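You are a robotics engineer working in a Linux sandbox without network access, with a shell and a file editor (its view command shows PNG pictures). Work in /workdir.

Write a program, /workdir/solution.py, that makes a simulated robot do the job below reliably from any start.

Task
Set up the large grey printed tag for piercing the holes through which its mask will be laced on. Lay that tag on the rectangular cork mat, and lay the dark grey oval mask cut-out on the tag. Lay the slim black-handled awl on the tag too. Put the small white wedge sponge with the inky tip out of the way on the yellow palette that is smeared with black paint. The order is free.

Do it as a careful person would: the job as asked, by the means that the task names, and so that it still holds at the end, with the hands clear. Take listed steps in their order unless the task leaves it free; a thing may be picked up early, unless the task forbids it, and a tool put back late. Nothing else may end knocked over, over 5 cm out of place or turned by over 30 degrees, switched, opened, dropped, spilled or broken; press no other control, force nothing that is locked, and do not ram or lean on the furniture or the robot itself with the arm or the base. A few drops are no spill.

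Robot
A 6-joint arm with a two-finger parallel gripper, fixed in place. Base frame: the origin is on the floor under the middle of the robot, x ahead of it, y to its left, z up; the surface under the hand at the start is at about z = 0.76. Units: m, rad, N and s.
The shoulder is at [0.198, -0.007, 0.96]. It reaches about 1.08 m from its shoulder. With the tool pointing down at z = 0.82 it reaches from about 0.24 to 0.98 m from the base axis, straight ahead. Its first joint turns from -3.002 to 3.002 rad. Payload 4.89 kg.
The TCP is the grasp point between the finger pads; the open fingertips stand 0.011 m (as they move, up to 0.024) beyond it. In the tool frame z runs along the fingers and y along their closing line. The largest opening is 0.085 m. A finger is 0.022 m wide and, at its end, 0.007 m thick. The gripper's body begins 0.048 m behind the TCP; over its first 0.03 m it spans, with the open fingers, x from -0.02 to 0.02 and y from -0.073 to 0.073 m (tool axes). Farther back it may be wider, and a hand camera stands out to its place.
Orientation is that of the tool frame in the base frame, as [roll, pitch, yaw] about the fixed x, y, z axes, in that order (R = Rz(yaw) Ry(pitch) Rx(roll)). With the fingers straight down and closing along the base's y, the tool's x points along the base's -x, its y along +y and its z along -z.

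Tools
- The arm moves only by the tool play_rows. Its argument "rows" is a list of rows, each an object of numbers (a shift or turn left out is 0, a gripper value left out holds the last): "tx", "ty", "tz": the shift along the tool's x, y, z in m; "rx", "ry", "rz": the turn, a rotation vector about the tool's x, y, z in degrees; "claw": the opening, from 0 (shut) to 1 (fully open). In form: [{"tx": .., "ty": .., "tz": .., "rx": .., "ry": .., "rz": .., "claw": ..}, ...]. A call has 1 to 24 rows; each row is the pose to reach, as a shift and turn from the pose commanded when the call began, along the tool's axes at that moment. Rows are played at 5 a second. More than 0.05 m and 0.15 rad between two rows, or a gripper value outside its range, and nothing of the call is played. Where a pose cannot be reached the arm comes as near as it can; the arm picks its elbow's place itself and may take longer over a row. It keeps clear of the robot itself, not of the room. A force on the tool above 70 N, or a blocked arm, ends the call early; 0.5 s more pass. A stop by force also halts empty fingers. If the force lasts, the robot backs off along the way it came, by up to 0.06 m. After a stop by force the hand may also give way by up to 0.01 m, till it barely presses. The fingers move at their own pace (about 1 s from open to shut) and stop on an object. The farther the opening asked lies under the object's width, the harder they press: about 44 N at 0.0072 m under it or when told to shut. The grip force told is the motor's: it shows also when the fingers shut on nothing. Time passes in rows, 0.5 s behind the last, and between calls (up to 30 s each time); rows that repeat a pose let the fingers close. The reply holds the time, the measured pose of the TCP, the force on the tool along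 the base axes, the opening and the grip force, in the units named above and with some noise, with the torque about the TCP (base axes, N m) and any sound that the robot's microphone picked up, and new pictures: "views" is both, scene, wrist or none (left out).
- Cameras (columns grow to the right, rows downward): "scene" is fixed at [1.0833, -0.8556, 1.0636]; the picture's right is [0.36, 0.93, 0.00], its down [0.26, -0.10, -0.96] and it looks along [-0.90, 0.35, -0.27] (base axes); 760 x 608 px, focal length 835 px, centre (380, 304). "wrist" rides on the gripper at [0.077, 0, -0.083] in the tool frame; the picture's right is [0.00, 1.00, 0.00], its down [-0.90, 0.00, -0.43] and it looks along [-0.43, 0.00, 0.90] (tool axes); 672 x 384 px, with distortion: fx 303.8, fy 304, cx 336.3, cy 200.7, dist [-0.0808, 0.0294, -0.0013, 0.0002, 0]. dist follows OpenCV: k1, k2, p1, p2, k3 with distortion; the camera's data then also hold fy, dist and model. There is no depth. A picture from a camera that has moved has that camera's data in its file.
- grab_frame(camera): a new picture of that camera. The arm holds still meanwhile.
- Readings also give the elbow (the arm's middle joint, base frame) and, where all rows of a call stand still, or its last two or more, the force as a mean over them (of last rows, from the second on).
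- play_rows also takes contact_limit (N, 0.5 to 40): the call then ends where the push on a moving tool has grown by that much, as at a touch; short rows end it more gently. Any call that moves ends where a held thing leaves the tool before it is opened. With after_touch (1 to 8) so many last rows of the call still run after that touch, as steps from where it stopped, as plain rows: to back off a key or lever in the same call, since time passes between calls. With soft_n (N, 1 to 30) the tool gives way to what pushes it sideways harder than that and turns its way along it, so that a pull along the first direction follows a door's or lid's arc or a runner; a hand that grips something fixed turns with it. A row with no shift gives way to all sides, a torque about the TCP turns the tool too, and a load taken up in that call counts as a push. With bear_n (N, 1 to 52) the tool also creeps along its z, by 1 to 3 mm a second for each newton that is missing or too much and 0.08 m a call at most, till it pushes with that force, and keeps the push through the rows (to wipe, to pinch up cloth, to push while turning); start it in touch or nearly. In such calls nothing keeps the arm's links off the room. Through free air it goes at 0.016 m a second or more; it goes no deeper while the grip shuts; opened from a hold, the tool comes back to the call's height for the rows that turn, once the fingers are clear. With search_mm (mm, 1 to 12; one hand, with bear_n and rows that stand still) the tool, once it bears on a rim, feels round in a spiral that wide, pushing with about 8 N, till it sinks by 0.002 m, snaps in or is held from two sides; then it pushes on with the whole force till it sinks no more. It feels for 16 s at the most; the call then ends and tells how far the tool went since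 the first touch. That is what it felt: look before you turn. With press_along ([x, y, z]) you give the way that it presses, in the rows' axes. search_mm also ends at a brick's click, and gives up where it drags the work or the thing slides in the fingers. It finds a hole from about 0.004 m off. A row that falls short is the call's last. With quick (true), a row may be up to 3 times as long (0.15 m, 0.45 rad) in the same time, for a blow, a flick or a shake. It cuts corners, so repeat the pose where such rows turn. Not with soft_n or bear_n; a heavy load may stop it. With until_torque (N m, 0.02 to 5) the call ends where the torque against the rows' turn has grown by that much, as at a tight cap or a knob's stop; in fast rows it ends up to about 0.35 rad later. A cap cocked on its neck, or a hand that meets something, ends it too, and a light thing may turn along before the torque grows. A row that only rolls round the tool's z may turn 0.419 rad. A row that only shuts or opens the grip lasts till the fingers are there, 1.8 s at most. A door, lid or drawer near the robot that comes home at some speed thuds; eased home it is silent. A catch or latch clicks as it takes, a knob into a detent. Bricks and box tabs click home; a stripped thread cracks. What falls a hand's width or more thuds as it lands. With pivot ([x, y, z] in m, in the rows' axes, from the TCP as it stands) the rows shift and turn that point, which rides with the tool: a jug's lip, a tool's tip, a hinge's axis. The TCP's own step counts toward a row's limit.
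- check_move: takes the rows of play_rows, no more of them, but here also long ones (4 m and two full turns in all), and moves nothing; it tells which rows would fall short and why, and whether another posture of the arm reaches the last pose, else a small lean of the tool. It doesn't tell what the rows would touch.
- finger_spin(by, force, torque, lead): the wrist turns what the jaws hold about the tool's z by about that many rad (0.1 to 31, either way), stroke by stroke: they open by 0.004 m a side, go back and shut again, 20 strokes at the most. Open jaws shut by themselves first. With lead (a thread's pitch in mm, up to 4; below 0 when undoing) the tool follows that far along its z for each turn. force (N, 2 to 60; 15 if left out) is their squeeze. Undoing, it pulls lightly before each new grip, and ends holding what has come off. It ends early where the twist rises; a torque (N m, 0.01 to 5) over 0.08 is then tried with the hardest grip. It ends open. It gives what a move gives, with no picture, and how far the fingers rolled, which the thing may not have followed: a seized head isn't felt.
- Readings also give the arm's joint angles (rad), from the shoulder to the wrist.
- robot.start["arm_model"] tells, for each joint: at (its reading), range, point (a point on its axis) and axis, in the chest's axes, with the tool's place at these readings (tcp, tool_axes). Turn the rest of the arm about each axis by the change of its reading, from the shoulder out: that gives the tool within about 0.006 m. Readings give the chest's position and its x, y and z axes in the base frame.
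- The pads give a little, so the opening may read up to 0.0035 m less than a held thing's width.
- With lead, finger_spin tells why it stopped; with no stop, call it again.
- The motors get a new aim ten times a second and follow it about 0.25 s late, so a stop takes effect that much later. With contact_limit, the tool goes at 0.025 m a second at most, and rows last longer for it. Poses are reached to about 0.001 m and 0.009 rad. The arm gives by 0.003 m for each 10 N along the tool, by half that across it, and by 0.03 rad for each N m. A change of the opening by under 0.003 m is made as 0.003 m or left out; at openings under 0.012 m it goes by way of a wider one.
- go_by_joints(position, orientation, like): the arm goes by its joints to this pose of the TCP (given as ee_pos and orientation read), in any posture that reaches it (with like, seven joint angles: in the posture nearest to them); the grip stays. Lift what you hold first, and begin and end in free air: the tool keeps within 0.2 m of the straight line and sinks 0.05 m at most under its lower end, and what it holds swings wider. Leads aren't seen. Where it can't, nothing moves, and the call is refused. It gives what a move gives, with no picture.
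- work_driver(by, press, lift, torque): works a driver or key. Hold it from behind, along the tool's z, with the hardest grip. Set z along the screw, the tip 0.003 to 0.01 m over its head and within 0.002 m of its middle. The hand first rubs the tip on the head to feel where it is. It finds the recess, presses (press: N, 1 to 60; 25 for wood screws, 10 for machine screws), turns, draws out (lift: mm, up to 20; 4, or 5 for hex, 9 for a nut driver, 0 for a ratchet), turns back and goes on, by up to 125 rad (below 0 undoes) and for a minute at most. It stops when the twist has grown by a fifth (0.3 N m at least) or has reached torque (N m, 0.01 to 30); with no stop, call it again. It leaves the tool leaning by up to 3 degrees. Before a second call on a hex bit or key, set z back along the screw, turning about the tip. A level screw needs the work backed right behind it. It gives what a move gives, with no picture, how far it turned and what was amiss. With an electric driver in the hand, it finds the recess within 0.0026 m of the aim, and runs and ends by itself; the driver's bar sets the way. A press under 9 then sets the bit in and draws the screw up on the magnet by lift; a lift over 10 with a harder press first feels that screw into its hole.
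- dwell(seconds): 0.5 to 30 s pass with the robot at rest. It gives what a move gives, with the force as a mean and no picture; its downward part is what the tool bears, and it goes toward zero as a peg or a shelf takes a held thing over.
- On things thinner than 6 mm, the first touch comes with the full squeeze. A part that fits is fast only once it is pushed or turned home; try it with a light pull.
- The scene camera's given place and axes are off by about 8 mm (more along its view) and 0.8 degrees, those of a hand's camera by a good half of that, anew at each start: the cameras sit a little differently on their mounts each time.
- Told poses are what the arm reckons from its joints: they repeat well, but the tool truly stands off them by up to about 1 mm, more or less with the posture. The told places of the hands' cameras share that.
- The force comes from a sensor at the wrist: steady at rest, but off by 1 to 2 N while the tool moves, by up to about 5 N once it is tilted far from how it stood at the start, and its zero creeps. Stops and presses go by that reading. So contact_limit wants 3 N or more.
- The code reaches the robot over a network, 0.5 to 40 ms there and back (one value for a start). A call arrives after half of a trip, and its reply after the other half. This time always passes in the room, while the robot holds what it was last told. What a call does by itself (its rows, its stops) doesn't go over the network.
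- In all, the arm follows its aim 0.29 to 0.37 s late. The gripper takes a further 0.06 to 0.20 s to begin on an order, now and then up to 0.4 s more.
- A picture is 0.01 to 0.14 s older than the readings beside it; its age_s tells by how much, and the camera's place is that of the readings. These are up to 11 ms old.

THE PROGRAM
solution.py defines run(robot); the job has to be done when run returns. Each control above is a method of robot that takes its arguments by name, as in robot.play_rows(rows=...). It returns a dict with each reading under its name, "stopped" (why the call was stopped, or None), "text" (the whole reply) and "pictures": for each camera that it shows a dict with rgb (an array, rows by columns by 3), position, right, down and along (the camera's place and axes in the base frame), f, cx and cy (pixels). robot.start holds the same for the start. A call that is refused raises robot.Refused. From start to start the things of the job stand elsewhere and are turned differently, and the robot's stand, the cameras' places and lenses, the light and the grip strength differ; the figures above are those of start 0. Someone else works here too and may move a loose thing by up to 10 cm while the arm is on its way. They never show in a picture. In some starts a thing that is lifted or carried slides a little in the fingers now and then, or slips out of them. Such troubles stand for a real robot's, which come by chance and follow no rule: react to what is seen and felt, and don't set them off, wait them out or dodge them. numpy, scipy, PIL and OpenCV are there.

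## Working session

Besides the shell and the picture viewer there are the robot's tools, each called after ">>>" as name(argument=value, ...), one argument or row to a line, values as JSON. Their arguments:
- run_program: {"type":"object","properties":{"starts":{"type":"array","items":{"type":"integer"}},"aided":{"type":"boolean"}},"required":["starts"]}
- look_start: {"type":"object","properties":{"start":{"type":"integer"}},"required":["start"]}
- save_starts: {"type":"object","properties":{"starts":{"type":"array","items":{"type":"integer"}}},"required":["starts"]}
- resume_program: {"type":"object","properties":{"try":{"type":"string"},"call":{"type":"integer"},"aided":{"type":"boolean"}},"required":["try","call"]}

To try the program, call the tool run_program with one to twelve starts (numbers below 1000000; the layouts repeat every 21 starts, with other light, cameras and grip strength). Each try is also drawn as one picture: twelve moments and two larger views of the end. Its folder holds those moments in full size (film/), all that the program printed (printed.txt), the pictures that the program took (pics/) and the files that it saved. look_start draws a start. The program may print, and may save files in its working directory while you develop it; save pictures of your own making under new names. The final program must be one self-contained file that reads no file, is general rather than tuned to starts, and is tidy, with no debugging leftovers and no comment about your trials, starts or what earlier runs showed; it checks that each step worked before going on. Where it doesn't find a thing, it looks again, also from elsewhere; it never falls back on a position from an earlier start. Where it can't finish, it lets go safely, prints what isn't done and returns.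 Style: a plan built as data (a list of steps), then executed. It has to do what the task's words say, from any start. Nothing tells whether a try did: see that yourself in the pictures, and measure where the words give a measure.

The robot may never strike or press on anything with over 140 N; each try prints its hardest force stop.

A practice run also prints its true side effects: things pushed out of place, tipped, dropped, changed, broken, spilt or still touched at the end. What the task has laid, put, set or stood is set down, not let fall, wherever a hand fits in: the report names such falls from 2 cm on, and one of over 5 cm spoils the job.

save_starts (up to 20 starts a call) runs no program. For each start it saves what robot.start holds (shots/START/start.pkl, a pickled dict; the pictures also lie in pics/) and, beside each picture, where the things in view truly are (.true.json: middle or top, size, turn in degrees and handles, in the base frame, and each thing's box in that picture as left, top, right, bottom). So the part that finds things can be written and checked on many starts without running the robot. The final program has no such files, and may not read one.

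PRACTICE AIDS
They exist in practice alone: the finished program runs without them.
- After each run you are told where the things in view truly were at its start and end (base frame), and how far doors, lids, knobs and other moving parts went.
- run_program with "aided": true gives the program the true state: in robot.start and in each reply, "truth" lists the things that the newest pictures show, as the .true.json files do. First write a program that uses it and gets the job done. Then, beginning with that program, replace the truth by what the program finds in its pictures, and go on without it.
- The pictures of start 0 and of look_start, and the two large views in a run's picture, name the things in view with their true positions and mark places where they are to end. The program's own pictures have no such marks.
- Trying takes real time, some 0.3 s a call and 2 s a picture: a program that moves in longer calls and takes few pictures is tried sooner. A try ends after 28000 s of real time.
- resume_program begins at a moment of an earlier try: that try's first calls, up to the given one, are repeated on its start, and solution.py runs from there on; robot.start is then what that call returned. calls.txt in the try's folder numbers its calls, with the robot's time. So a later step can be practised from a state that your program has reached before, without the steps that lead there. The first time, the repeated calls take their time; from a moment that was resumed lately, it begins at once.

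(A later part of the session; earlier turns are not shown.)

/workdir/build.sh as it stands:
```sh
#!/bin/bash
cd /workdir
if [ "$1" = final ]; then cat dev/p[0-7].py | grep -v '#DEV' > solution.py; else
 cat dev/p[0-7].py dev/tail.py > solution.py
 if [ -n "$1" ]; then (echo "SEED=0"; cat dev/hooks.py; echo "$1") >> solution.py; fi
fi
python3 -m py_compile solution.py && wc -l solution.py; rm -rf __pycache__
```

View /workdir/runs/035_start151/film.png

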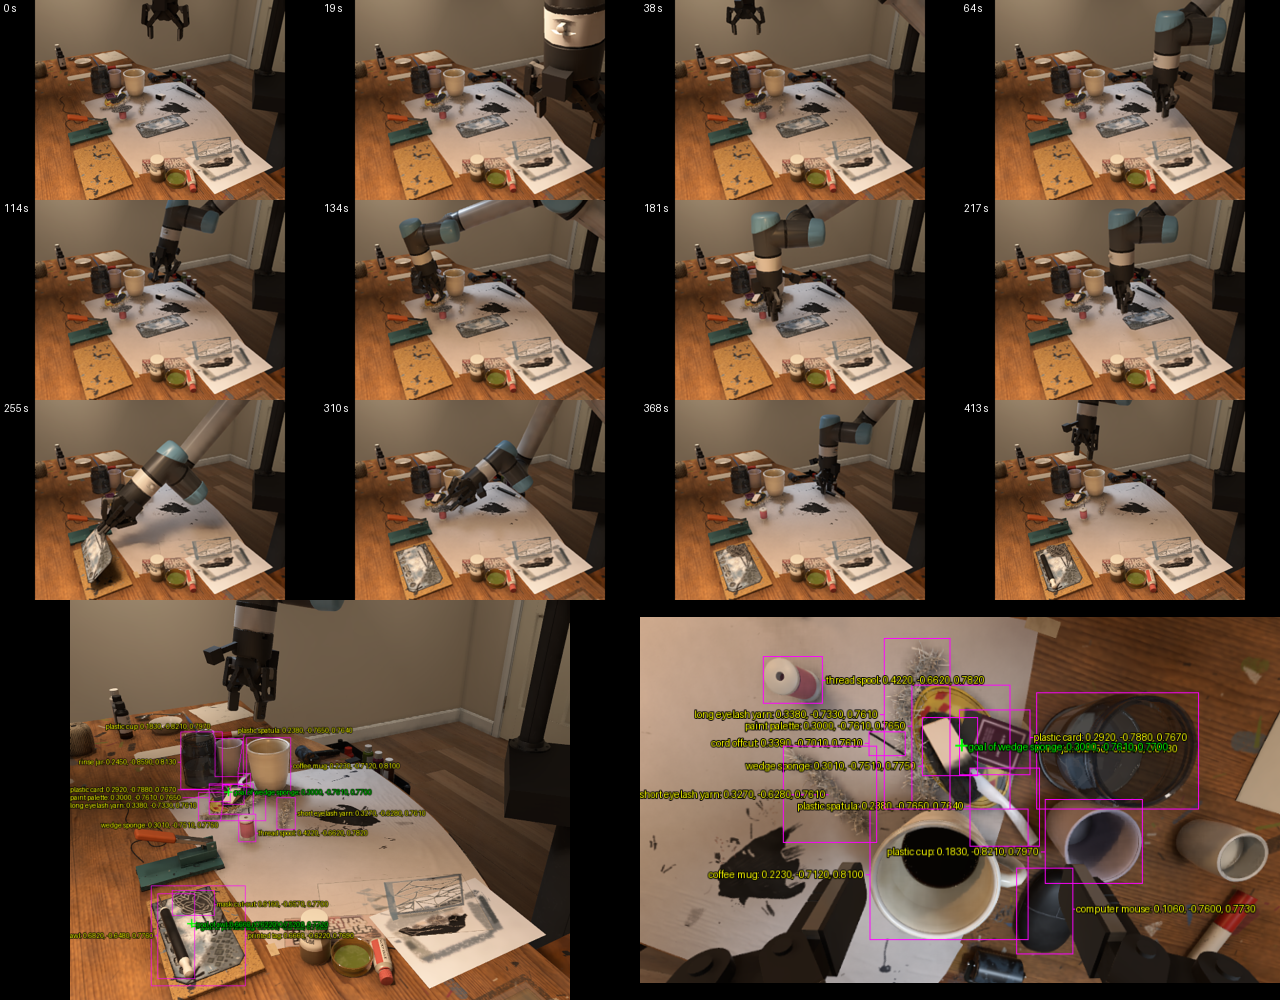

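```bash
cd /workdir; ./build.sh "DROP={'tag':(0.1,0.9),'sponge':(0.1,0.9),'awl':(0.1,0.9)}; SEED=2"
```

```text
1698 solution.py
```

>>> run_program(
  starts=[152,153,154,155,156,157],
  aided=true,
)

```text
start 152: the program ran to its end; ended at 557 s after 217 calls; force stops 0; side effects: none; picture: runs/036_start152/film.png
truly, at the start (base frame, m): printed tag middle [0.42, -0.517, 0.761], turned -137.0 degrees; cork piercing mat top [0.665, -0.615, 0.768], turned -135.0 degrees; mask cut-out middle [0.424, -0.665, 0.804], turned -135.0 degrees; awl middle [0.121, -0.589, 0.767], turned -69.0 degrees; wedge sponge middle [0.23, -0.588, 0.767]; paint palette middle [0.3, -0.761, 0.765], turned -135.0 degrees; coffee mug middle [0.223, -0.712, 0.81], turned -127.0 degrees; rubber roller middle [0.073, -0.679, 0.777], turned to -0.0 degrees (shut 0.0, open 360.0); ink roller middle [0.041, -0.647, 0.77], turned -135.0 degrees; short eyelash yarn middle [0.327, -0.628, 0.761]; computer mouse middle [0.106, -0.76, 0.773], turned -135.0 degrees; plastic spatula middle [0.238, -0.765, 0.764], turned -135.0 degrees; plastic cup middle [0.183, -0.821, 0.797], turned -135.0 degrees; long eyelash yarn middle [0.338, -0.733, 0.761]; plastic card middle [0.292, -0.788, 0.767], turned -135.0 degrees; thread spool middle [0.424, -0.665, 0.782], turned -135.0 degrees
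truly, at the end (base frame, m): printed tag middle [0.669, -0.622, 0.769], turned -47.0 degrees; cork piercing mat top [0.666, -0.615, 0.768], turned -135.0 degrees; mask cut-out middle [0.686, -0.627, 0.77], turned -62.0 degrees; awl middle [0.657, -0.594, 0.776], turned 43.0 degrees; wedge sponge middle [0.323, -0.752, 0.776]; paint palette middle [0.3, -0.761, 0.765], turned -135.0 degrees; coffee mug middle [0.223, -0.712, 0.81], turned -127.0 degrees; plastic spatula middle [0.238, -0.765, 0.764], turned -135.0 degrees; plastic cup middle [0.183, -0.821, 0.797], turned -135.0 degrees; rinse jar middle [0.245, -0.859, 0.813], turned -135.0 degrees; plastic card middle [0.292, -0.788, 0.767], turned -135.0 degrees; long eyelash yarn middle [0.338, -0.733, 0.761]; cord offcut middle [0.339, -0.701, 0.761]; short eyelash yarn middle [0.308, -0.625, 0.761]; computer mouse middle [0.106, -0.76, 0.773], turned -135.0 degrees; thread spool middle [0.422, -0.663, 0.782], turned -135.0 degrees
truly, parts that move: rubber roller turns from 0 (shut) to 360 (open) degrees: -0 at the start, -0 to -0 on the way, -0 at the end; binder clip handle turns from 0 (shut) to 32 (open) degrees: -0 at the start, -0 to -0 on the way, -0 at the end; punch lever turns from 0 (shut) to 24 (open) degrees: -0 at the start, -0 to -0 on the way, -0 at the end; punch pin slides from 0 (shut) to 6 (open) mm: -0 at the start, -0 to -0 on the way, -0 at the end

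start 153: the program ran to its end; ended at 591 s after 220 calls; force stops 0; side effects: none; picture: runs/036_start153/film.png
truly, at the start (base frame, m): printed tag middle [0.455, -0.482, 0.761], turned -137.0 degrees; cork piercing mat top [0.7, -0.58, 0.768], turned -135.0 degrees; mask cut-out middle [0.46, -0.629, 0.804], turned -135.0 degrees; awl middle [0.196, -0.468, 0.767], turned 33.0 degrees; wedge sponge middle [0.265, -0.553, 0.767]; paint palette middle [0.336, -0.725, 0.765], turned -135.0 degrees; coffee mug middle [0.258, -0.677, 0.81], turned -127.0 degrees; short eyelash yarn middle [0.362, -0.593, 0.761]; thread spool middle [0.46, -0.629, 0.782], turned -135.0 degrees; cord offcut middle [0.374, -0.666, 0.761]; long eyelash yarn middle [0.373, -0.697, 0.761]; plastic spatula middle [0.274, -0.73, 0.764], turned -135.0 degrees; plastic card middle [0.328, -0.752, 0.767], turned -135.0 degrees; rubber roller middle [0.109, -0.643, 0.777], turned to -0.0 degrees (shut 0.0, open 360.0); plastic cup middle [0.218, -0.786, 0.797], turned -135.0 degrees; rinse jar middle [0.28, -0.823, 0.813], turned -135.0 degrees
truly, at the end (base frame, m): printed tag middle [0.702, -0.584, 0.769], turned -48.0 degrees; cork piercing mat top [0.701, -0.58, 0.768], turned -135.0 degrees; mask cut-out middle [0.707, -0.599, 0.77], turned 147.0 degrees; awl middle [0.69, -0.555, 0.776], turned 43.0 degrees; wedge sponge middle [0.333, -0.717, 0.775]; paint palette middle [0.336, -0.726, 0.765], turned -135.0 degrees; coffee mug middle [0.258, -0.677, 0.81], turned -127.0 degrees; plastic spatula middle [0.274, -0.73, 0.764], turned -135.0 degrees; plastic cup middle [0.218, -0.786, 0.797], turned -135.0 degrees; plastic card middle [0.328, -0.752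, 0.767], turned -135.0 degrees; rinse jar middle [0.28, -0.823, 0.813], turned -135.0 degrees; long eyelash yarn middle [0.373, -0.697, 0.761]; cord offcut middle [0.375, -0.664, 0.761]; short eyelash yarn middle [0.362, -0.593, 0.761]; computer mouse middle [0.141, -0.725, 0.773], turned -135.0 degrees; thread spool middle [0.457, -0.626, 0.782], turned -135.0 degrees
truly, parts that move: rubber roller turns from 0 (shut) to 360 (open) degrees: -0 at the start, -0 to -0 on the way, -0 at the end; punch lever turns from 0 (shut) to 24 (open) degrees: -0 at the start, -0 to -0 on the way, -0 at the end; binder clip handle turns from 0 (shut) to 32 (open) degrees: -0 at the start, -0 to -0 on the way, -0 at the end; punch pin slides from 0 (shut) to 6 (open) mm: -0 at the start, -0 to -0 on the way, -0 at the end

start 154: the program ran to its end; ended at 1401 s after 588 calls; force stops 0; side effects: brick stencil was pushed out of place; picture: runs/036_start154/film.png
truly, at the start (base frame, m): printed tag middle [0.42, -0.517, 0.761], turned -137.0 degrees; cork piercing mat top [0.665, -0.615, 0.768], turned -135.0 degrees; mask cut-out middle [0.424, -0.665, 0.804], turned -135.0 degrees; awl middle [0.189, -0.462, 0.767], turned -121.0 degrees; wedge sponge middle [0.23, -0.588, 0.767]; paint palette middle [0.3, -0.761, 0.765], turned -135.0 degrees; leaf stencil middle [0.52, -0.366, 0.761], its own corners [[0.53, -0.233, 0.761], [0.413, -0.285, 0.761], [0.509, -0.499, 0.76], [0.626, -0.447, 0.761]], 100% lying open; thread spool middle [0.424, -0.665, 0.782], turned -135.0 degrees; short eyelash yarn middle [0.327, -0.628, 0.761]; lid middle [0.648, -0.454, 0.818], turned 15.0 degrees; brick stencil middle [0.598, -0.444, 0.76], its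 own corners [[0.597, -0.37, 0.76], [0.546, -0.391, 0.76], [0.598, -0.519, 0.76], [0.649, -0.498, 0.76]], 100% lying open; medium jar middle [0.648, -0.454, 0.79], turned 15.0 degrees; elastic offcut middle [0.607, -0.367, 0.761]; painted sheet middle [0.537, -0.284, 0.76], its own corners [[0.517, -0.165, 0.76], [0.418, -0.264, 0.76], [0.558, -0.404, 0.761], [0.657, -0.305, 0.76]], 100% lying open; cord offcut middle [0.339, -0.701, 0.761]; shallow paint pot middle [0.645, -0.405, 0.768], turned -135.0 degrees
truly, at the end (base frame, m): printed tag middle [0.66, -0.616, 0.769], turned -48.0 degrees; cork piercing mat top [0.662, -0.621, 0.768], turned -135.0 degrees; mask cut-out middle [0.675, -0.622, 0.77], turned -63.0 degrees; awl middle [0.646, -0.587, 0.776], turned 42.0 degrees; wedge sponge middle [0.267, -0.677, 0.867]; paint palette middle [0.3, -0.761, 0.765], turned -135.0 degrees; lid middle [0.648, -0.454, 0.818], turned 15.0 degrees; punch lever middle [0.55, -0.733, 0.826], turned to -0.0 degrees (shut 0.0, open 24.0); cork piercing mat middle [0.662, -0.621, 0.764], turned -135.0 degrees; medium jar middle [0.648, -0.454, 0.79], turned 15.0 degrees; lever punch middle [0.543, -0.727, 0.782], turned -135.0 degrees; shallow paint pot middle [0.645, -0.405, 0.768], turned -135.0 degrees; thread spool middle [0.422, -0.662, 0.782], turned -135.0 degrees; small glue bottle middle [0.639, -0.368, 0.768], turned -66.0 degrees; leaf stencil middle [0.488, -0.366, 0.761], its own corners [[0.541, -0.243, 0.761], [0.413, -0.255, 0.76], [0.434, -0.489, 0.76], [0.562, -0.478, 0.76]], 100% lying open; short eyelash yarn middle [0.327, -0.628, 0.761]
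truly, parts that move: rubber roller turns from 0 (shut) to 360 (open) degrees: -0 at the start, -0 to -0 on the way, -0 at the end; binder clip handle turns from 0 (shut) to 32 (open) degrees: -0 at the start, -0 to -0 on the way, -0 at the end; punch lever turns from 0 (shut) to 24 (open) degrees: -0 at the start, -0 to -0 on the way, -0 at the end; punch pin slides from 0 (shut) to 6 (open) mm: -0 at the start, -0 to -0 on the way, -0 at the end
Not done: lay the sponge on the palette (the sponge is nowhere to be seen).

start 155: the program ran to its end; ended at 699 s after 244 calls; force stops 0; side effects: none; picture: runs/036_start155/film.png
truly, at the start (base frame, m): printed tag middle [0.491, -0.517, 0.761], turned -137.0 degrees; cork piercing mat top [0.736, -0.615, 0.768], turned -135.0 degrees; mask cut-out middle [0.495, -0.665, 0.804], turned -135.0 degrees; awl middle [0.257, -0.443, 0.767], turned 60.0 degrees; wedge sponge middle [0.301, -0.588, 0.767]; paint palette middle [0.371, -0.761, 0.765], turned -135.0 degrees; leaf stencil middle [0.59, -0.366, 0.761], its own corners [[0.6, -0.233, 0.761], [0.484, -0.285, 0.761], [0.58, -0.499, 0.76], [0.697, -0.447, 0.761]], 100% lying open; painted sheet middle [0.608, -0.284, 0.76], its own corners [[0.588, -0.165, 0.76], [0.489, -0.264, 0.76], [0.629, -0.404, 0.761], [0.728, -0.305, 0.76]], 100% lying open; brick stencil middle [0.668, -0.444, 0.76], its own corners [[0.668, -0.37, 0.76], [0.617, -0.391, 0.76], [0.669, -0.519, 0.76], [0.72, -0.498, 0.76]], 100% lying open; lid middle [0.718, -0.454, 0.818], turned 15.0 degrees; elastic offcut middle [0.678, -0.367, 0.761]; small glue bottle middle [0.709, -0.368, 0.768], turned -66.0 degrees; medium jar middle [0.718, -0.454, 0.79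], turned 15.0 degrees; short eyelash yarn middle [0.398, -0.628, 0.761]; shallow paint pot middle [0.716, -0.405, 0.768], turned -135.0 degrees; thread spool middle [0.495, -0.665, 0.782], turned -135.0 degrees
truly, at the end (base frame, m): printed tag middle [0.738, -0.623, 0.769], turned -48.0 degrees; cork piercing mat top [0.737, -0.615, 0.768], turned -135.0 degrees; mask cut-out middle [0.752, -0.631, 0.77], turned -64.0 degrees; awl middle [0.726, -0.595, 0.776], turned 42.0 degrees; wedge sponge middle [0.375, -0.753, 0.775]; paint palette middle [0.371, -0.761, 0.765], turned -135.0 degrees; coffee mug middle [0.293, -0.712, 0.81], turned -127.0 degrees; plastic spatula middle [0.309, -0.765, 0.764], turned -135.0 degrees; plastic cup middle [0.253, -0.821, 0.797], turned -135.0 degrees; plastic card middle [0.363, -0.788, 0.767], turned -135.0 degrees; rinse jar middle [0.316, -0.859, 0.813], turned -135.0 degrees; long eyelash yarn middle [0.408, -0.733, 0.761]; cord offcut middle [0.41, -0.701, 0.761]; short eyelash yarn middle [0.394, -0.63, 0.761]; computer mouse middle [0.177, -0.76, 0.773], turned -135.0 degrees; thread spool middle [0.492, -0.662, 0.782], turned -135.0 degrees
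truly, parts that move: rubber roller turns from 0 (shut) to 360 (open) degrees: -0 at the start, -0 to -0 on the way, -0 at the end; punch pin slides from 0 (shut) to 6 (open) mm: -0 at the start, -0 to -0 on the way, -0 at the end; punch lever turns from 0 (shut) to 24 (open) degrees: -0 at the start, -0 to -0 on the way, -0 at the end; binder clip handle turns from 0 (shut) to 32 (open) degrees: -0 at the start, -0 to -0 on the way, -0 at the end

start 156: the program ran to its end; ended at 732 s after 263 calls; force stops 0; side effects: leaf stencil was pushed out of place; picture: runs/036_start156/film.png
truly, at the start (base frame, m): printed tag middle [0.526, -0.482, 0.761], turned -137.0 degrees; cork piercing mat top [0.771, -0.58, 0.768], turned -135.0 degrees; mask cut-out middle [0.53, -0.629, 0.804], turned -135.0 degrees; awl middle [0.361, -0.45, 0.767], turned 112.0 degrees; wedge sponge middle [0.336, -0.553, 0.767]; paint palette middle [0.406, -0.725, 0.765], turned -135.0 degrees; ink roller middle [0.147, -0.611, 0.77], turned -135.0 degrees; rubber roller middle [0.179, -0.643, 0.777], turned to -0.0 degrees (shut 0.0, open 360.0); computer mouse middle [0.212, -0.725, 0.773], turned -135.0 degrees; coffee mug middle [0.329, -0.677, 0.81], turned -127.0 degrees; plastic cup middle [0.289, -0.786, 0.797], turned -135.0 degrees; plastic spatula middle [0.345, -0.73, 0.764], turned -135.0 degrees; marker pen middle [0.077, -0.867, 0.769], turned 35.0 degrees; rinse jar middle [0.351, -0.823, 0.813], turned -135.0 degrees; cup of creamer middle [0.205, -0.898, 0.788], turned -135.0 degrees; short eyelash yarn middle [0.433, -0.593, 0.761]
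truly, at the end (base frame, m): printed tag middle [0.773, -0.589, 0.769], turned -48.0 degrees; cork piercing mat top [0.772, -0.58, 0.768], turned -135.0 degrees; mask cut-out middle [0.788, -0.596, 0.77], turned -63.0 degrees; awl middle [0.762, -0.561, 0.776], turned 42.0 degrees; wedge sponge middle [0.414, -0.717, 0.775]; paint palette middle [0.406, -0.725, 0.765], turned -135.0 degrees; coffee mug middle [0.329, -0.677, 0.81], turned -127.0 degrees; plastic spatula middle [0.345, -0.73, 0.764], turned -135.0 degrees; plastic cup middle [0.289, -0.786, 0.797], turned -135.0 degrees; rinse jar middle [0.351, -0.823, 0.813], turned -135.0 degrees; plastic card middle [0.398, -0.752, 0.767], turned -135.0 degrees; long eyelash yarn middle [0.444, -0.697, 0.761]; cord offcut middle [0.445, -0.666, 0.761]; short eyelash yarn middle [0.433, -0.59, 0.761]; computer mouse middle [0.212, -0.725, 0.773], turned -135.0 degrees; thread spool middle [0.528, -0.628, 0.782], turned -135.0 degrees
truly, parts that move: rubber roller turns from 0 (shut) to 360 (open) degrees: -0 at the start, -0 to -0 on the way, -0 at the end; punch lever turns from 0 (shut) to 24 (open) degrees: -0 at the start, -0 to -0 on the way, -0 at the end

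start 157: the program ran to its end; ended at 536 s after 202 calls; force stops 0; side effects: none; picture: runs/036_start157/film.png
truly, at the start (base frame, m): printed tag middle [0.455, -0.482, 0.761], turned -137.0 degrees; cork piercing mat top [0.7, -0.58, 0.768], turned -135.0 degrees; mask cut-out middle [0.46, -0.629, 0.804], turned -135.0 degrees; awl middle [0.212, -0.438, 0.767], turned -101.0 degrees; wedge sponge middle [0.265, -0.553, 0.767]; paint palette middle [0.336, -0.725, 0.765], turned -135.0 degrees; ink roller middle [0.077, -0.611, 0.77], turned -135.0 degrees; rubber roller middle [0.109, -0.643, 0.777], turned to -0.0 degrees (shut 0.0, open 360.0); computer mouse middle [0.141, -0.725, 0.773], turned -135.0 degrees; coffee mug middle [0.258, -0.677, 0.81], turned -127.0 degrees; plastic cup middle [0.218, -0.786, 0.797], turned -135.0 degrees; marker pen middle [0.006, -0.867, 0.769], turned 35.0 degrees; plastic spatula middle [0.274, -0.73, 0.764], turned -135.0 degrees; cyan paint bottle middle [-0.15, -0.562, 0.567], turned 39.0 degrees; short eyelash yarn middle [0.362, -0.593, 0.761]; indigo paint bottle middle [-0.15, -0.636, 0.567], turned 58.0 degrees
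truly, at the end (base frame, m): printed tag middle [0.691, -0.573, 0.769], turned -44.0 degrees; cork piercing mat top [0.7, -0.58, 0.768], turned -135.0 degrees; mask cut-out middle [0.696, -0.588, 0.77], turned 136.0 degrees; awl middle [0.664, -0.559, 0.776], turned -134.0 degrees; wedge sponge middle [0.338, -0.716, 0.775]; paint palette middle [0.336, -0.725, 0.765], turned -135.0 degrees; coffee mug middle [0.258, -0.677, 0.81], turned -127.0 degrees; plastic spatula middle [0.274, -0.73, 0.764], turned -135.0 degrees; plastic cup middle [0.218, -0.786, 0.797], turned -135.0 degrees; rinse jar middle [0.28, -0.823, 0.813], turned -135.0 degrees; plastic card middle [0.328, -0.752, 0.767], turned -135.0 degrees; long eyelash yarn middle [0.373, -0.697, 0.761]; cord offcut middle [0.375, -0.666, 0.761]; short eyelash yarn middle [0.362, -0.593, 0.761]; computer mouse middle [0.141, -0.725, 0.773], turned -135.0 degrees; thread spool middle [0.457, -0.626, 0.782], turned -135.0 degrees
truly, parts that move: rubber roller turns from 0 (shut) to 360 (open) degrees: -0 at the start, -0 to -0 on the way, -0 at the end; punch lever turns from 0 (shut) to 24 (open) degrees: -0 at the start, -0 to -0 on the way, -0 at the end; punch pin slides from 0 (shut) to 6 (open) mm: -0 at the start, -0 to -0 on the way, -0 at the end; binder clip handle turns from 0 (shut) to 32 (open) degrees: -0 at the start, -0 to -0 on the way, -0 at the end
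```

```bash
cd /workdir; for s in 152 153 154 155 156 157; do echo "### $s"; sed -n '/TEST drop/,/== lay the awl/p' runs/036_start$s/out.txt | grep -v "  pic\|push F\|spot \|confirm\|survey\|^over \|^took\|^touch\|test: the" | cut -c1-110 | sed 's/     \[moved call/ [/' | sed '/== lay the mask/,$d' | head -48; done
```

```text
### 152
TEST drop at 0.66
travel [ 0.305 -0.752  0.822] lift 0.04 aside 0.12 room 0.010
travel [ 0.274 -0.809  0.943] lift 0.00 aside 0.00 room 0.033
 [ 58] wedge sponge [ 0.23  -0.588  0.767] -> [ 0.369 -0.638  0.767] None None
travel [ 0.305 -0.751  0.822] lift 0.00 aside 0.00 room 0.009
TROUBLE the sponge is no longer in the fingers
overhang sponge 0.101
plan sponge room 0.0061 cost 0.0102 grip cost 0.0102
TROUBLE the sponge is not in the fingers
 [ 73] wedge sponge [ 0.369 -0.638  0.767] -> [ 0.338 -0.63   0.768] None None
 [ 73] short eyelash yarn [ 0.327 -0.628  0.761] -> [ 0.317 -0.625  0.761] None None
plan sponge room 0.0140 cost 0.0045 grip cost 0.0021
travel [ 0.322 -0.753  0.822] lift 0.04 aside 0.04 room 0.022
 [ 83] wedge sponge [ 0.338 -0.63   0.768] -> [ 0.323 -0.75   0.801] None None
 [ 83] short eyelash yarn [ 0.317 -0.625  0.761] -> [ 0.308 -0.625  0.761] None None
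 [ 90] wedge sponge [ 0.323 -0.75   0.801] -> [ 0.323 -0.752  0.776] None None
overhang sponge -0.0194
== lay the tag on the mat  t=210.8
slide cost 1.0 effort 1.0 to [ 0.28  -0.369] twist 0 stretches 2 F 3.5
 [ 105] printed tag [ 0.42  -0.517  0.761] -> [ 0.35  -0.444  0.761] -136.0 0
slide cost 0.5 effort 0.5 to [ 0.278 -0.367] twist 0 stretches 1 F 3.5
 [ 116] printed tag [ 0.35  -0.444  0.761] -> [ 0.278 -0.367  0.761] -137.0 0
plan tag room 0.0140 cost 0.0025 bite 223 -0.049 -1 lay -45
TEST drop at 0.16
travel [ 0.607 -0.622  0.857] lift 0.00 aside 0.00 room 0.025
 [ 130] printed tag [ 0.278 -0.367  0.761] -> [ 0.326 -0.389  0.761] -125.0 0
slide cost 0.2 effort 0.2 to [ 0.286 -0.361] twist 0 stretches 1 F 3.5
 [ 143] printed tag [ 0.326 -0.389  0.761] -> [ 0.285 -0.361  0.761] -125.0 0
plan tag room 0.0140 cost 0.0025 bite 235 -0.049 -1 lay -45
travel [ 0.607 -0.622  0.857] lift 0.00 aside 0.00 room 0.026
 [ 151] printed tag [ 0.285 -0.361  0.761] -> [ 0.67  -0.625  0.822] -54.0 42
 [ 160] printed tag [ 0.67  -0.625  0.822] -> [ 0.667 -0.623  0.769] -47.0 0
overhang tag -0.0028
### 153
TEST drop at 0.86
travel [ 0.348 -0.716  0.822] lift 0.04 aside 0.12 room 0.013
travel [ 0.385 -0.753  0.943] lift 0.00 aside 0.00 room 0.033
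 [ 58] wedge sponge [ 0.265 -0.553  0.767] -> [ 0.385 -0.675  0.768] None None
travel [ 0.348 -0.716  0.822] lift 0.00 aside 0.00 room 0.012
TROUBLE the sponge is no longer in the fingers
overhang sponge 0.0384
plan sponge room 0.0140 cost 0.0036 grip cost 0.0024
travel [ 0.343 -0.716  0.822] lift 0.00 aside 0.00 room 0.012
 [ 71] wedge sponge [ 0.385 -0.675  0.768] -> [ 0.334 -0.716  0.799] None None
 [ 78] wedge sponge [ 0.334 -0.716  0.799] -> [ 0.333 -0.717  0.775] None None
overhang sponge -0.0234
== lay the tag on the mat  t=176.9
slide cost 1.0 effort 1.0 to [ 0.314 -0.333] twist 0 stretches 2 F 3.5
 [ 95] printed tag [ 0.455 -0.482  0.761] -> [ 0.384 -0.407  0.761] -136.0 0
slide cost 0.5 effort 0.5 to [ 0.311 -0.331] twist 0 stretches 1 F 3.5
 [ 108] printed tag [ 0.384 -0.407  0.761] -> [ 0.312 -0.33   0.761] -137.0 0
plan tag room 0.0140 cost 0.0025 bite 223 -0.049 -1 lay -45
TEST drop at 0.29
travel [ 0.643 -0.587  0.857] lift 0.00 aside 0.00 room 0.025
 [ 122] printed tag [ 0.312 -0.33   0.761] -> [ 0.424 -0.398  0.761] -110.0 0
slide cost 2.0 effort 2.0 to [ 0.315 -0.315] twist -20 stretches 2 F 6.0
 [ 137] printed tag [ 0.424 -0.398  0.761] -> [ 0.374 -0.364  0.761] -116.0 0
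 [ 137] leaf stencil [ 0.555 -0.331  0.761] -> [ 0.548 -0.329  0.761] None None
slide cost 1.4 effort 1.4 to [ 0.345 -0.297] twist 0 stretches 1 F 6.0
 [ 150] printed tag [ 0.374 -0.364  0.761] -> [ 0.346 -0.301  0.761] -116.0 0
plan tag room 0.0140 cost 0.0025 bite 244 -0.049 -1 lay -45
travel [ 0.642 -0.587  0.857] lift 0.00 aside -0.04 room 0.026
 [ 158] printed tag [ 0.346 -0.301  0.761] -> [ 0.704 -0.587  0.822] -52.0 42
 [ 166] printed tag [ 0.704 -0.587  0.822] -> [ 0.702 -0.583  0.769] -48.0 0
overhang tag -0.0078
### 154
TEST drop at 0.51
travel [ 0.308 -0.754  0.824] lift 0.10 aside 0.00 room 0.015
travel [ 0.273 -0.809  0.943] lift 0.00 aside 0.00 room 0.026
 [ 57] wedge sponge [ 0.23  -0.588  0.767] -> [ 0.267 -0.677  0.867] None None
travel [ 0.308 -0.754  0.824] lift 0.00 aside 0.00 room 0.015
TROUBLE the sponge is no longer in the fingers
TROUBLE the sponge is nowhere to be seen
TROUBLE the sponge is nowhere to be seen
TROUBLE the sponge is nowhere to be seen
TROUBLE the sponge is nowhere to be seen
TROUBLE the sponge is nowhere to be seen
TROUBLE the sponge is nowhere to be seen
TROUBLE the sponge is nowhere to be seen
== lay the tag on the mat  t=745.9
slide cost 1.0 effort 1.0 to [ 0.278 -0.368] twist 0 stretches 2 F 3.5
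plan awl room 0.0140 cost 0.0048 grip cost 0.0000
TEST drop at 0.77
travel [ 0.194 -0.573  0.811] lift 0.00 aside 0.00 room 0.025
 [ 392] awl [ 0.189 -0.462  0.767] -> [ 0.188 -0.556  0.767] -122.0 51
slide cost 1.0 effort 1.0 to [ 0.278 -0.369] twist 0 stretches 2 F 3.5
 [ 407] printed tag [ 0.42  -0.517  0.761] -> [ 0.349 -0.442  0.761] -136.0 0
slide cost 0.5 effort 0.5 to [ 0.28  -0.369] twist 0 stretches 1 F 3.5
 [ 420] printed tag [ 0.349 -0.442  0.761] -> [ 0.28  -0.368  0.761] -137.0 0
plan tag room 0.0140 cost 0.0025 bite 223 -0.049 -1 lay -45
TEST drop at 0.70
travel [ 0.607 -0.622  0.858] lift 0.00 aside 0.00 room 0.025
 [ 434] printed tag [ 0.28  -0.368  0.761] -> [ 0.551 -0.544  0.761] -72.0 0
slide cost 6.8 effort 3.8 to [ 0.255 -0.369] twist -60 stretches 4 F 6.0
plan awl room 0.0140 cost 0.0100 grip cost 0.0000
travel [ 0.163 -0.578  0.811] lift 0.00 aside 0.00 room 0.009
 [ 452] awl [ 0.188 -0.556  0.767] -> [ 0.164 -0.588  0.767] -87.0 45
slide cost 6.8 effort 3.8 to [ 0.255 -0.369] twist -60 stretches 4 F 6.0
 [ 465] printed tag [ 0.551 -0.544  0.761] -> [ 0.46  -0.546  0.761] -76.0 0
 [ 465] brick stencil [ 0.598 -0.444  0.76 ] -> [ 0.534 -0.464  0.761] None None
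slide cost 4.6 effort 3.5 to [ 0.195 -0.417] twist -60 stretches 3 F 6.0
 [ 469] leaf stencil [ 0.52  -0.366  0.761] -> [ 0.504 -0.369  0.761] None None
 [ 478] printed tag [ 0.46  -0.546  0.761] -> [ 0.374 -0.507  0.761] -84.0 0
 [ 478] brick stencil [ 0.534 -0.464  0.761] -> [ 0.474 -0.457  0.761] None None
 [ 478] leaf stencil [ 0.504 -0.369  0.761] -> [ 0.489 -0.367  0.761] None None
slide cost 2.6 effort 2.6 to [ 0.255 -0.369] twist 40 stretches 2 F 6.0
 [ 491] printed tag [ 0.374 -0.507  0.761] -> [ 0.316 -0.439  0.761] -66.0 0
 [ 491] brick stencil [ 0.474 -0.457  0.761] -> [ 0.408 -0.376  0.76 ] None None
 [ 491] painted sheet [ 0.537 -0.284  0.76 ] -> [ 0.531 -0.295  0.76 ] None None
 [ 491] elastic offcut [ 0.607 -0.367  0.761] -> [ 0.602 -0.373  0.761] None None
slide cost 1.8 effort 1.8 to [ 0.255 -0.369] twist 20 stretches 1 F 6.0
TROUBLE stopped in row 8: the force on the tool changed by as much as was asked; the commanded pose now lies o
 [ 504] printed tag [ 0.316 -0.439  0.761] -> [ 0.258 -0.37   0.761] -47.0 0
 [ 506] brick stencil [ 0.408 -0.376  0.76 ] -> [ 0.367 -0.313  0.76 ] None None
### 155
TEST drop at 0.42
travel [ 0.38  -0.755  0.824] lift 0.04 aside 0.12 room 0.013
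travel [ 0.334 -0.8    0.943] lift 0.00 aside 0.00 room 0.024
 [ 58] wedge sponge [ 0.301 -0.588  0.767] -> [ 0.422 -0.614  0.768] None None
travel [ 0.379 -0.755  0.824] lift 0.00 aside 0.00 room 0.013
TROUBLE the sponge is no longer in the fingers
overhang sponge 0.129
plan sponge room 0.0140 cost 0.0036 grip cost 0.0024
travel [ 0.379 -0.753  0.822] lift 0.04 aside 0.04 room 0.014
 [ 76] wedge sponge [ 0.422 -0.614  0.768] -> [ 0.377 -0.754  0.801] None None
 [ 76] short eyelash yarn [ 0.398 -0.628  0.761] -> [ 0.394 -0.63   0.761] None None
 [ 83] wedge sponge [ 0.377 -0.754  0.801] -> [ 0.375 -0.753  0.775] None None
overhang sponge -0.0245
== lay the tag on the mat  t=210.3
slide cost 1.0 effort 1.0 to [ 0.35  -0.368] twist 0 stretches 2 F 3.5
plan awl room 0.0140 cost 0.0048 grip cost 0.0000
TEST drop at 0.27
travel [ 0.253 -0.542  0.811] lift 0.00 aside 0.00 room 0.025
 [ 102] awl [ 0.257 -0.443  0.767] -> [ 0.259 -0.46   0.767] 66.0 84
slide cost 1.0 effort 1.0 to [ 0.35  -0.368] twist 0 stretches 2 F 3.5
plan awl room 0.0140 cost 0.0038 grip cost 0.0000
travel [ 0.285 -0.559  0.811] lift 0.00 aside 0.00 room 0.024
 [ 121] awl [ 0.259 -0.46   0.767] -> [ 0.289 -0.55   0.767] 65.0 81
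slide cost 1.0 effort 1.0 to [ 0.35  -0.368] twist 0 stretches 2 F 3.5
 [ 135] printed tag [ 0.491 -0.517  0.761] -> [ 0.42  -0.443  0.761] -136.0 0
slide cost 0.5 effort 0.5 to [ 0.349 -0.367] twist 0 stretches 1 F 3.5
 [ 148] printed tag [ 0.42  -0.443  0.761] -> [ 0.348 -0.367  0.761] -137.0 0
plan tag room 0.0140 cost 0.0025 bite 223 -0.049 -1 lay -45
TEST drop at 0.36
travel [ 0.678 -0.623  0.858] lift 0.00 aside 0.00 room 0.025
 [ 162] printed tag [ 0.348 -0.367  0.761] -> [ 0.475 -0.46   0.761] -109.0 0
slide cost 2.2 effort 2.2 to [ 0.32  -0.373] twist -20 stretches 2 F 6.0
 [ 177] printed tag [ 0.475 -0.46   0.761] -> [ 0.405 -0.423  0.761] -116.0 0
 [ 177] leaf stencil [ 0.59  -0.366  0.761] -> [ 0.581 -0.364  0.761] None None
slide cost 1.5 effort 1.5 to [ 0.346 -0.355] twist 0 stretches 1 F 6.0
 [ 188] printed tag [ 0.405 -0.423  0.761] -> [ 0.349 -0.361  0.761] -115.0 0
plan tag room 0.0140 cost 0.0025 bite 244 -0.049 -1 lay -45
travel [ 0.678 -0.623  0.858] lift 0.00 aside 0.00 room 0.026
 [ 196] printed tag [ 0.349 -0.361  0.761] -> [ 0.74  -0.626  0.822] -55.0 42
 [ 204] printed tag [ 0.74  -0.626  0.822] -> [ 0.737 -0.624  0.769] -48.0 0
overhang tag -0.0015
### 156
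TEST drop at 0.34
travel [ 0.411 -0.716  0.822] lift 0.02 aside 0.08 room 0.008
travel [ 0.368 -0.765  0.943] lift 0.00 aside 0.08 room 0.034
 [ 58] wedge sponge [ 0.336 -0.553  0.767] -> [ 0.419 -0.573  0.768] None None
travel [ 0.411 -0.716  0.822] lift 0.06 aside 0.00 room 0.009
TROUBLE the sponge is no longer in the fingers
overhang sponge 0.1236
plan sponge room 0.0092 cost 0.0054 grip cost 0.0054
TROUBLE the sponge is not in the fingers
 [ 73] wedge sponge [ 0.419 -0.573  0.768] -> [ 0.433 -0.588  0.769] None None
plan sponge room 0.0140 cost 0.0024 grip cost 0.0024
travel [ 0.416 -0.715  0.821] lift 0.00 aside 0.04 room 0.009
 [ 83] wedge sponge [ 0.433 -0.588  0.769] -> [ 0.414 -0.716  0.801] None None
 [ 90] wedge sponge [ 0.414 -0.716  0.801] -> [ 0.414 -0.717  0.775] None None
overhang sponge -0.0236
== lay the tag on the mat  t=208.9
slide cost 1.0 effort 1.0 to [ 0.385 -0.333] twist 0 stretches 2 F 3.5
 [ 108] printed tag [ 0.526 -0.482  0.761] -> [ 0.444 -0.418  0.761] -137.0 0
slide cost 0.5 effort 0.5 to [ 0.372 -0.342] twist 0 stretches 1 F 3.5
plan awl room 0.0140 cost 0.0017 grip cost 0.0000
TEST drop at 0.89
travel [ 0.335 -0.488  0.811] lift 0.00 aside 0.00 room 0.025
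 [ 122] awl [ 0.361 -0.45   0.767] -> [ 0.33  -0.48   0.767] 113.0 42
slide cost 0.5 effort 0.5 to [ 0.372 -0.342] twist 0 stretches 1 F 3.5
 [ 137] printed tag [ 0.444 -0.418  0.761] -> [ 0.372 -0.342  0.761] -136.0 0
plan tag room 0.0140 cost 0.0025 bite 223 -0.049 -1 lay -45
TEST drop at 0.38
travel [ 0.713 -0.587  0.857] lift 0.00 aside 0.00 room 0.025
 [ 151] printed tag [ 0.372 -0.342  0.761] -> [ 0.528 -0.437  0.761] -99.0 0
slide cost 2.5 effort 2.5 to [ 0.315 -0.371] twist -20 stretches 2 F 6.0
plan awl room 0.0140 cost 0.0012 grip cost 0.0000
travel [ 0.334 -0.49   0.811] lift 0.00 aside 0.00 room 0.025
 [ 169] awl [ 0.33  -0.48   0.767] -> [ 0.324 -0.485  0.767] 148.0 45
slide cost 2.5 effort 2.5 to [ 0.315 -0.371] twist -20 stretches 2 F 6.0
 [ 182] printed tag [ 0.528 -0.437  0.761] -> [ 0.426 -0.407  0.762] -105.0 1
 [ 182] leaf stencil [ 0.626 -0.331  0.761] -> [ 0.568 -0.333  0.76 ] None None
slide cost 1.5 effort 1.5 to [ 0.405 -0.303] twist 0 stretches 1 F 6.0
TROUBLE stopped in row 3: the force on the tool changed by as much as was asked; the commanded pose now lies o
 [ 192] printed tag [ 0.426 -0.407  0.762] -> [ 0.419 -0.375  0.761] -106.0 0
 [ 192] leaf stencil [ 0.568 -0.333  0.76 ] -> [ 0.568 -0.313  0.761] None None
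slide cost 1.0 effort 0.4 to [ 0.442 -0.298] twist 0 stretches 1 F 3.5
 [ 207] printed tag [ 0.419 -0.375  0.761] -> [ 0.43  -0.294  0.761] -107.0 0
 [ 207] leaf stencil [ 0.568 -0.313  0.761] -> [ 0.6   -0.259  0.761] None None
 [ 207] painted sheet [ 0.644 -0.249  0.76 ] -> [ 0.658 -0.238  0.76 ] None None
plan tag room 0.0140 cost 0.0025 bite 254 -0.049 -1 lay -45
travel [ 0.713 -0.587  0.857] lift 0.00 aside -0.04 room 0.026
 [ 215] printed tag [ 0.43  -0.294  0.761] -> [ 0.777 -0.589  0.819] -54.0 42
 [ 223] printed tag [ 0.777 -0.589  0.819] -> [ 0.772 -0.59   0.769] -48.0 0
### 157
TEST drop at 0.80
travel [ 0.342 -0.716  0.823] lift 0.04 aside 0.12 room 0.008
travel [ 0.386 -0.754  0.943] lift 0.00 aside 0.00 room 0.036
 [ 59] wedge sponge [ 0.265 -0.553  0.767] -> [ 0.381 -0.651  0.768] None None
travel [ 0.349 -0.716  0.823] lift 0.00 aside 0.00 room 0.013
TROUBLE the sponge is no longer in the fingers
overhang sponge 0.0511
plan sponge room 0.0132 cost 0.0036 grip cost 0.0024
travel [ 0.344 -0.716  0.822] lift 0.00 aside 0.00 room 0.013
 [ 72] wedge sponge [ 0.381 -0.651  0.768] -> [ 0.338 -0.716  0.801] None None
 [ 79] wedge sponge [ 0.338 -0.716  0.801] -> [ 0.338 -0.716  0.775] None None
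overhang sponge -0.021
== lay the tag on the mat  t=172.6
slide cost 1.0 effort 1.0 to [ 0.314 -0.333] twist 0 stretches 2 F 3.5
plan awl room 0.0140 cost 0.0038 grip cost 0.0000
TEST drop at 0.74
travel [ 0.244 -0.518  0.811] lift 0.00 aside 0.00 room 0.013
 [ 98] awl [ 0.212 -0.438  0.767] -> [ 0.237 -0.505  0.767] -102.0 29
slide cost 1.0 effort 1.0 to [ 0.314 -0.333] twist 0 stretches 2 F 3.5
 [ 113] printed tag [ 0.455 -0.482  0.761] -> [ 0.383 -0.407  0.761] -136.0 0
slide cost 0.5 effort 0.5 to [ 0.315 -0.334] twist 0 stretches 1 F 3.5
 [ 126] printed tag [ 0.383 -0.407  0.761] -> [ 0.314 -0.334  0.761] -136.0 0
plan tag room 0.0140 cost 0.0025 bite 223 -0.049 -1 lay -45
TEST drop at 0.88
travel [ 0.643 -0.587  0.858] lift 0.00 aside 0.00 room 0.025
 [ 140] printed tag [ 0.314 -0.334  0.761] -> [ 0.661 -0.546  0.769] -58.0 0
 [ 152] printed tag [ 0.661 -0.546  0.769] -> [ 0.687 -0.564  0.769] -38.0 0
overhang tag 0.0189
 [ 162] printed tag [ 0.687 -0.564  0.769] -> [ 0.692 -0.573  0.769] -44.0 0
overhang tag 0.0009
```

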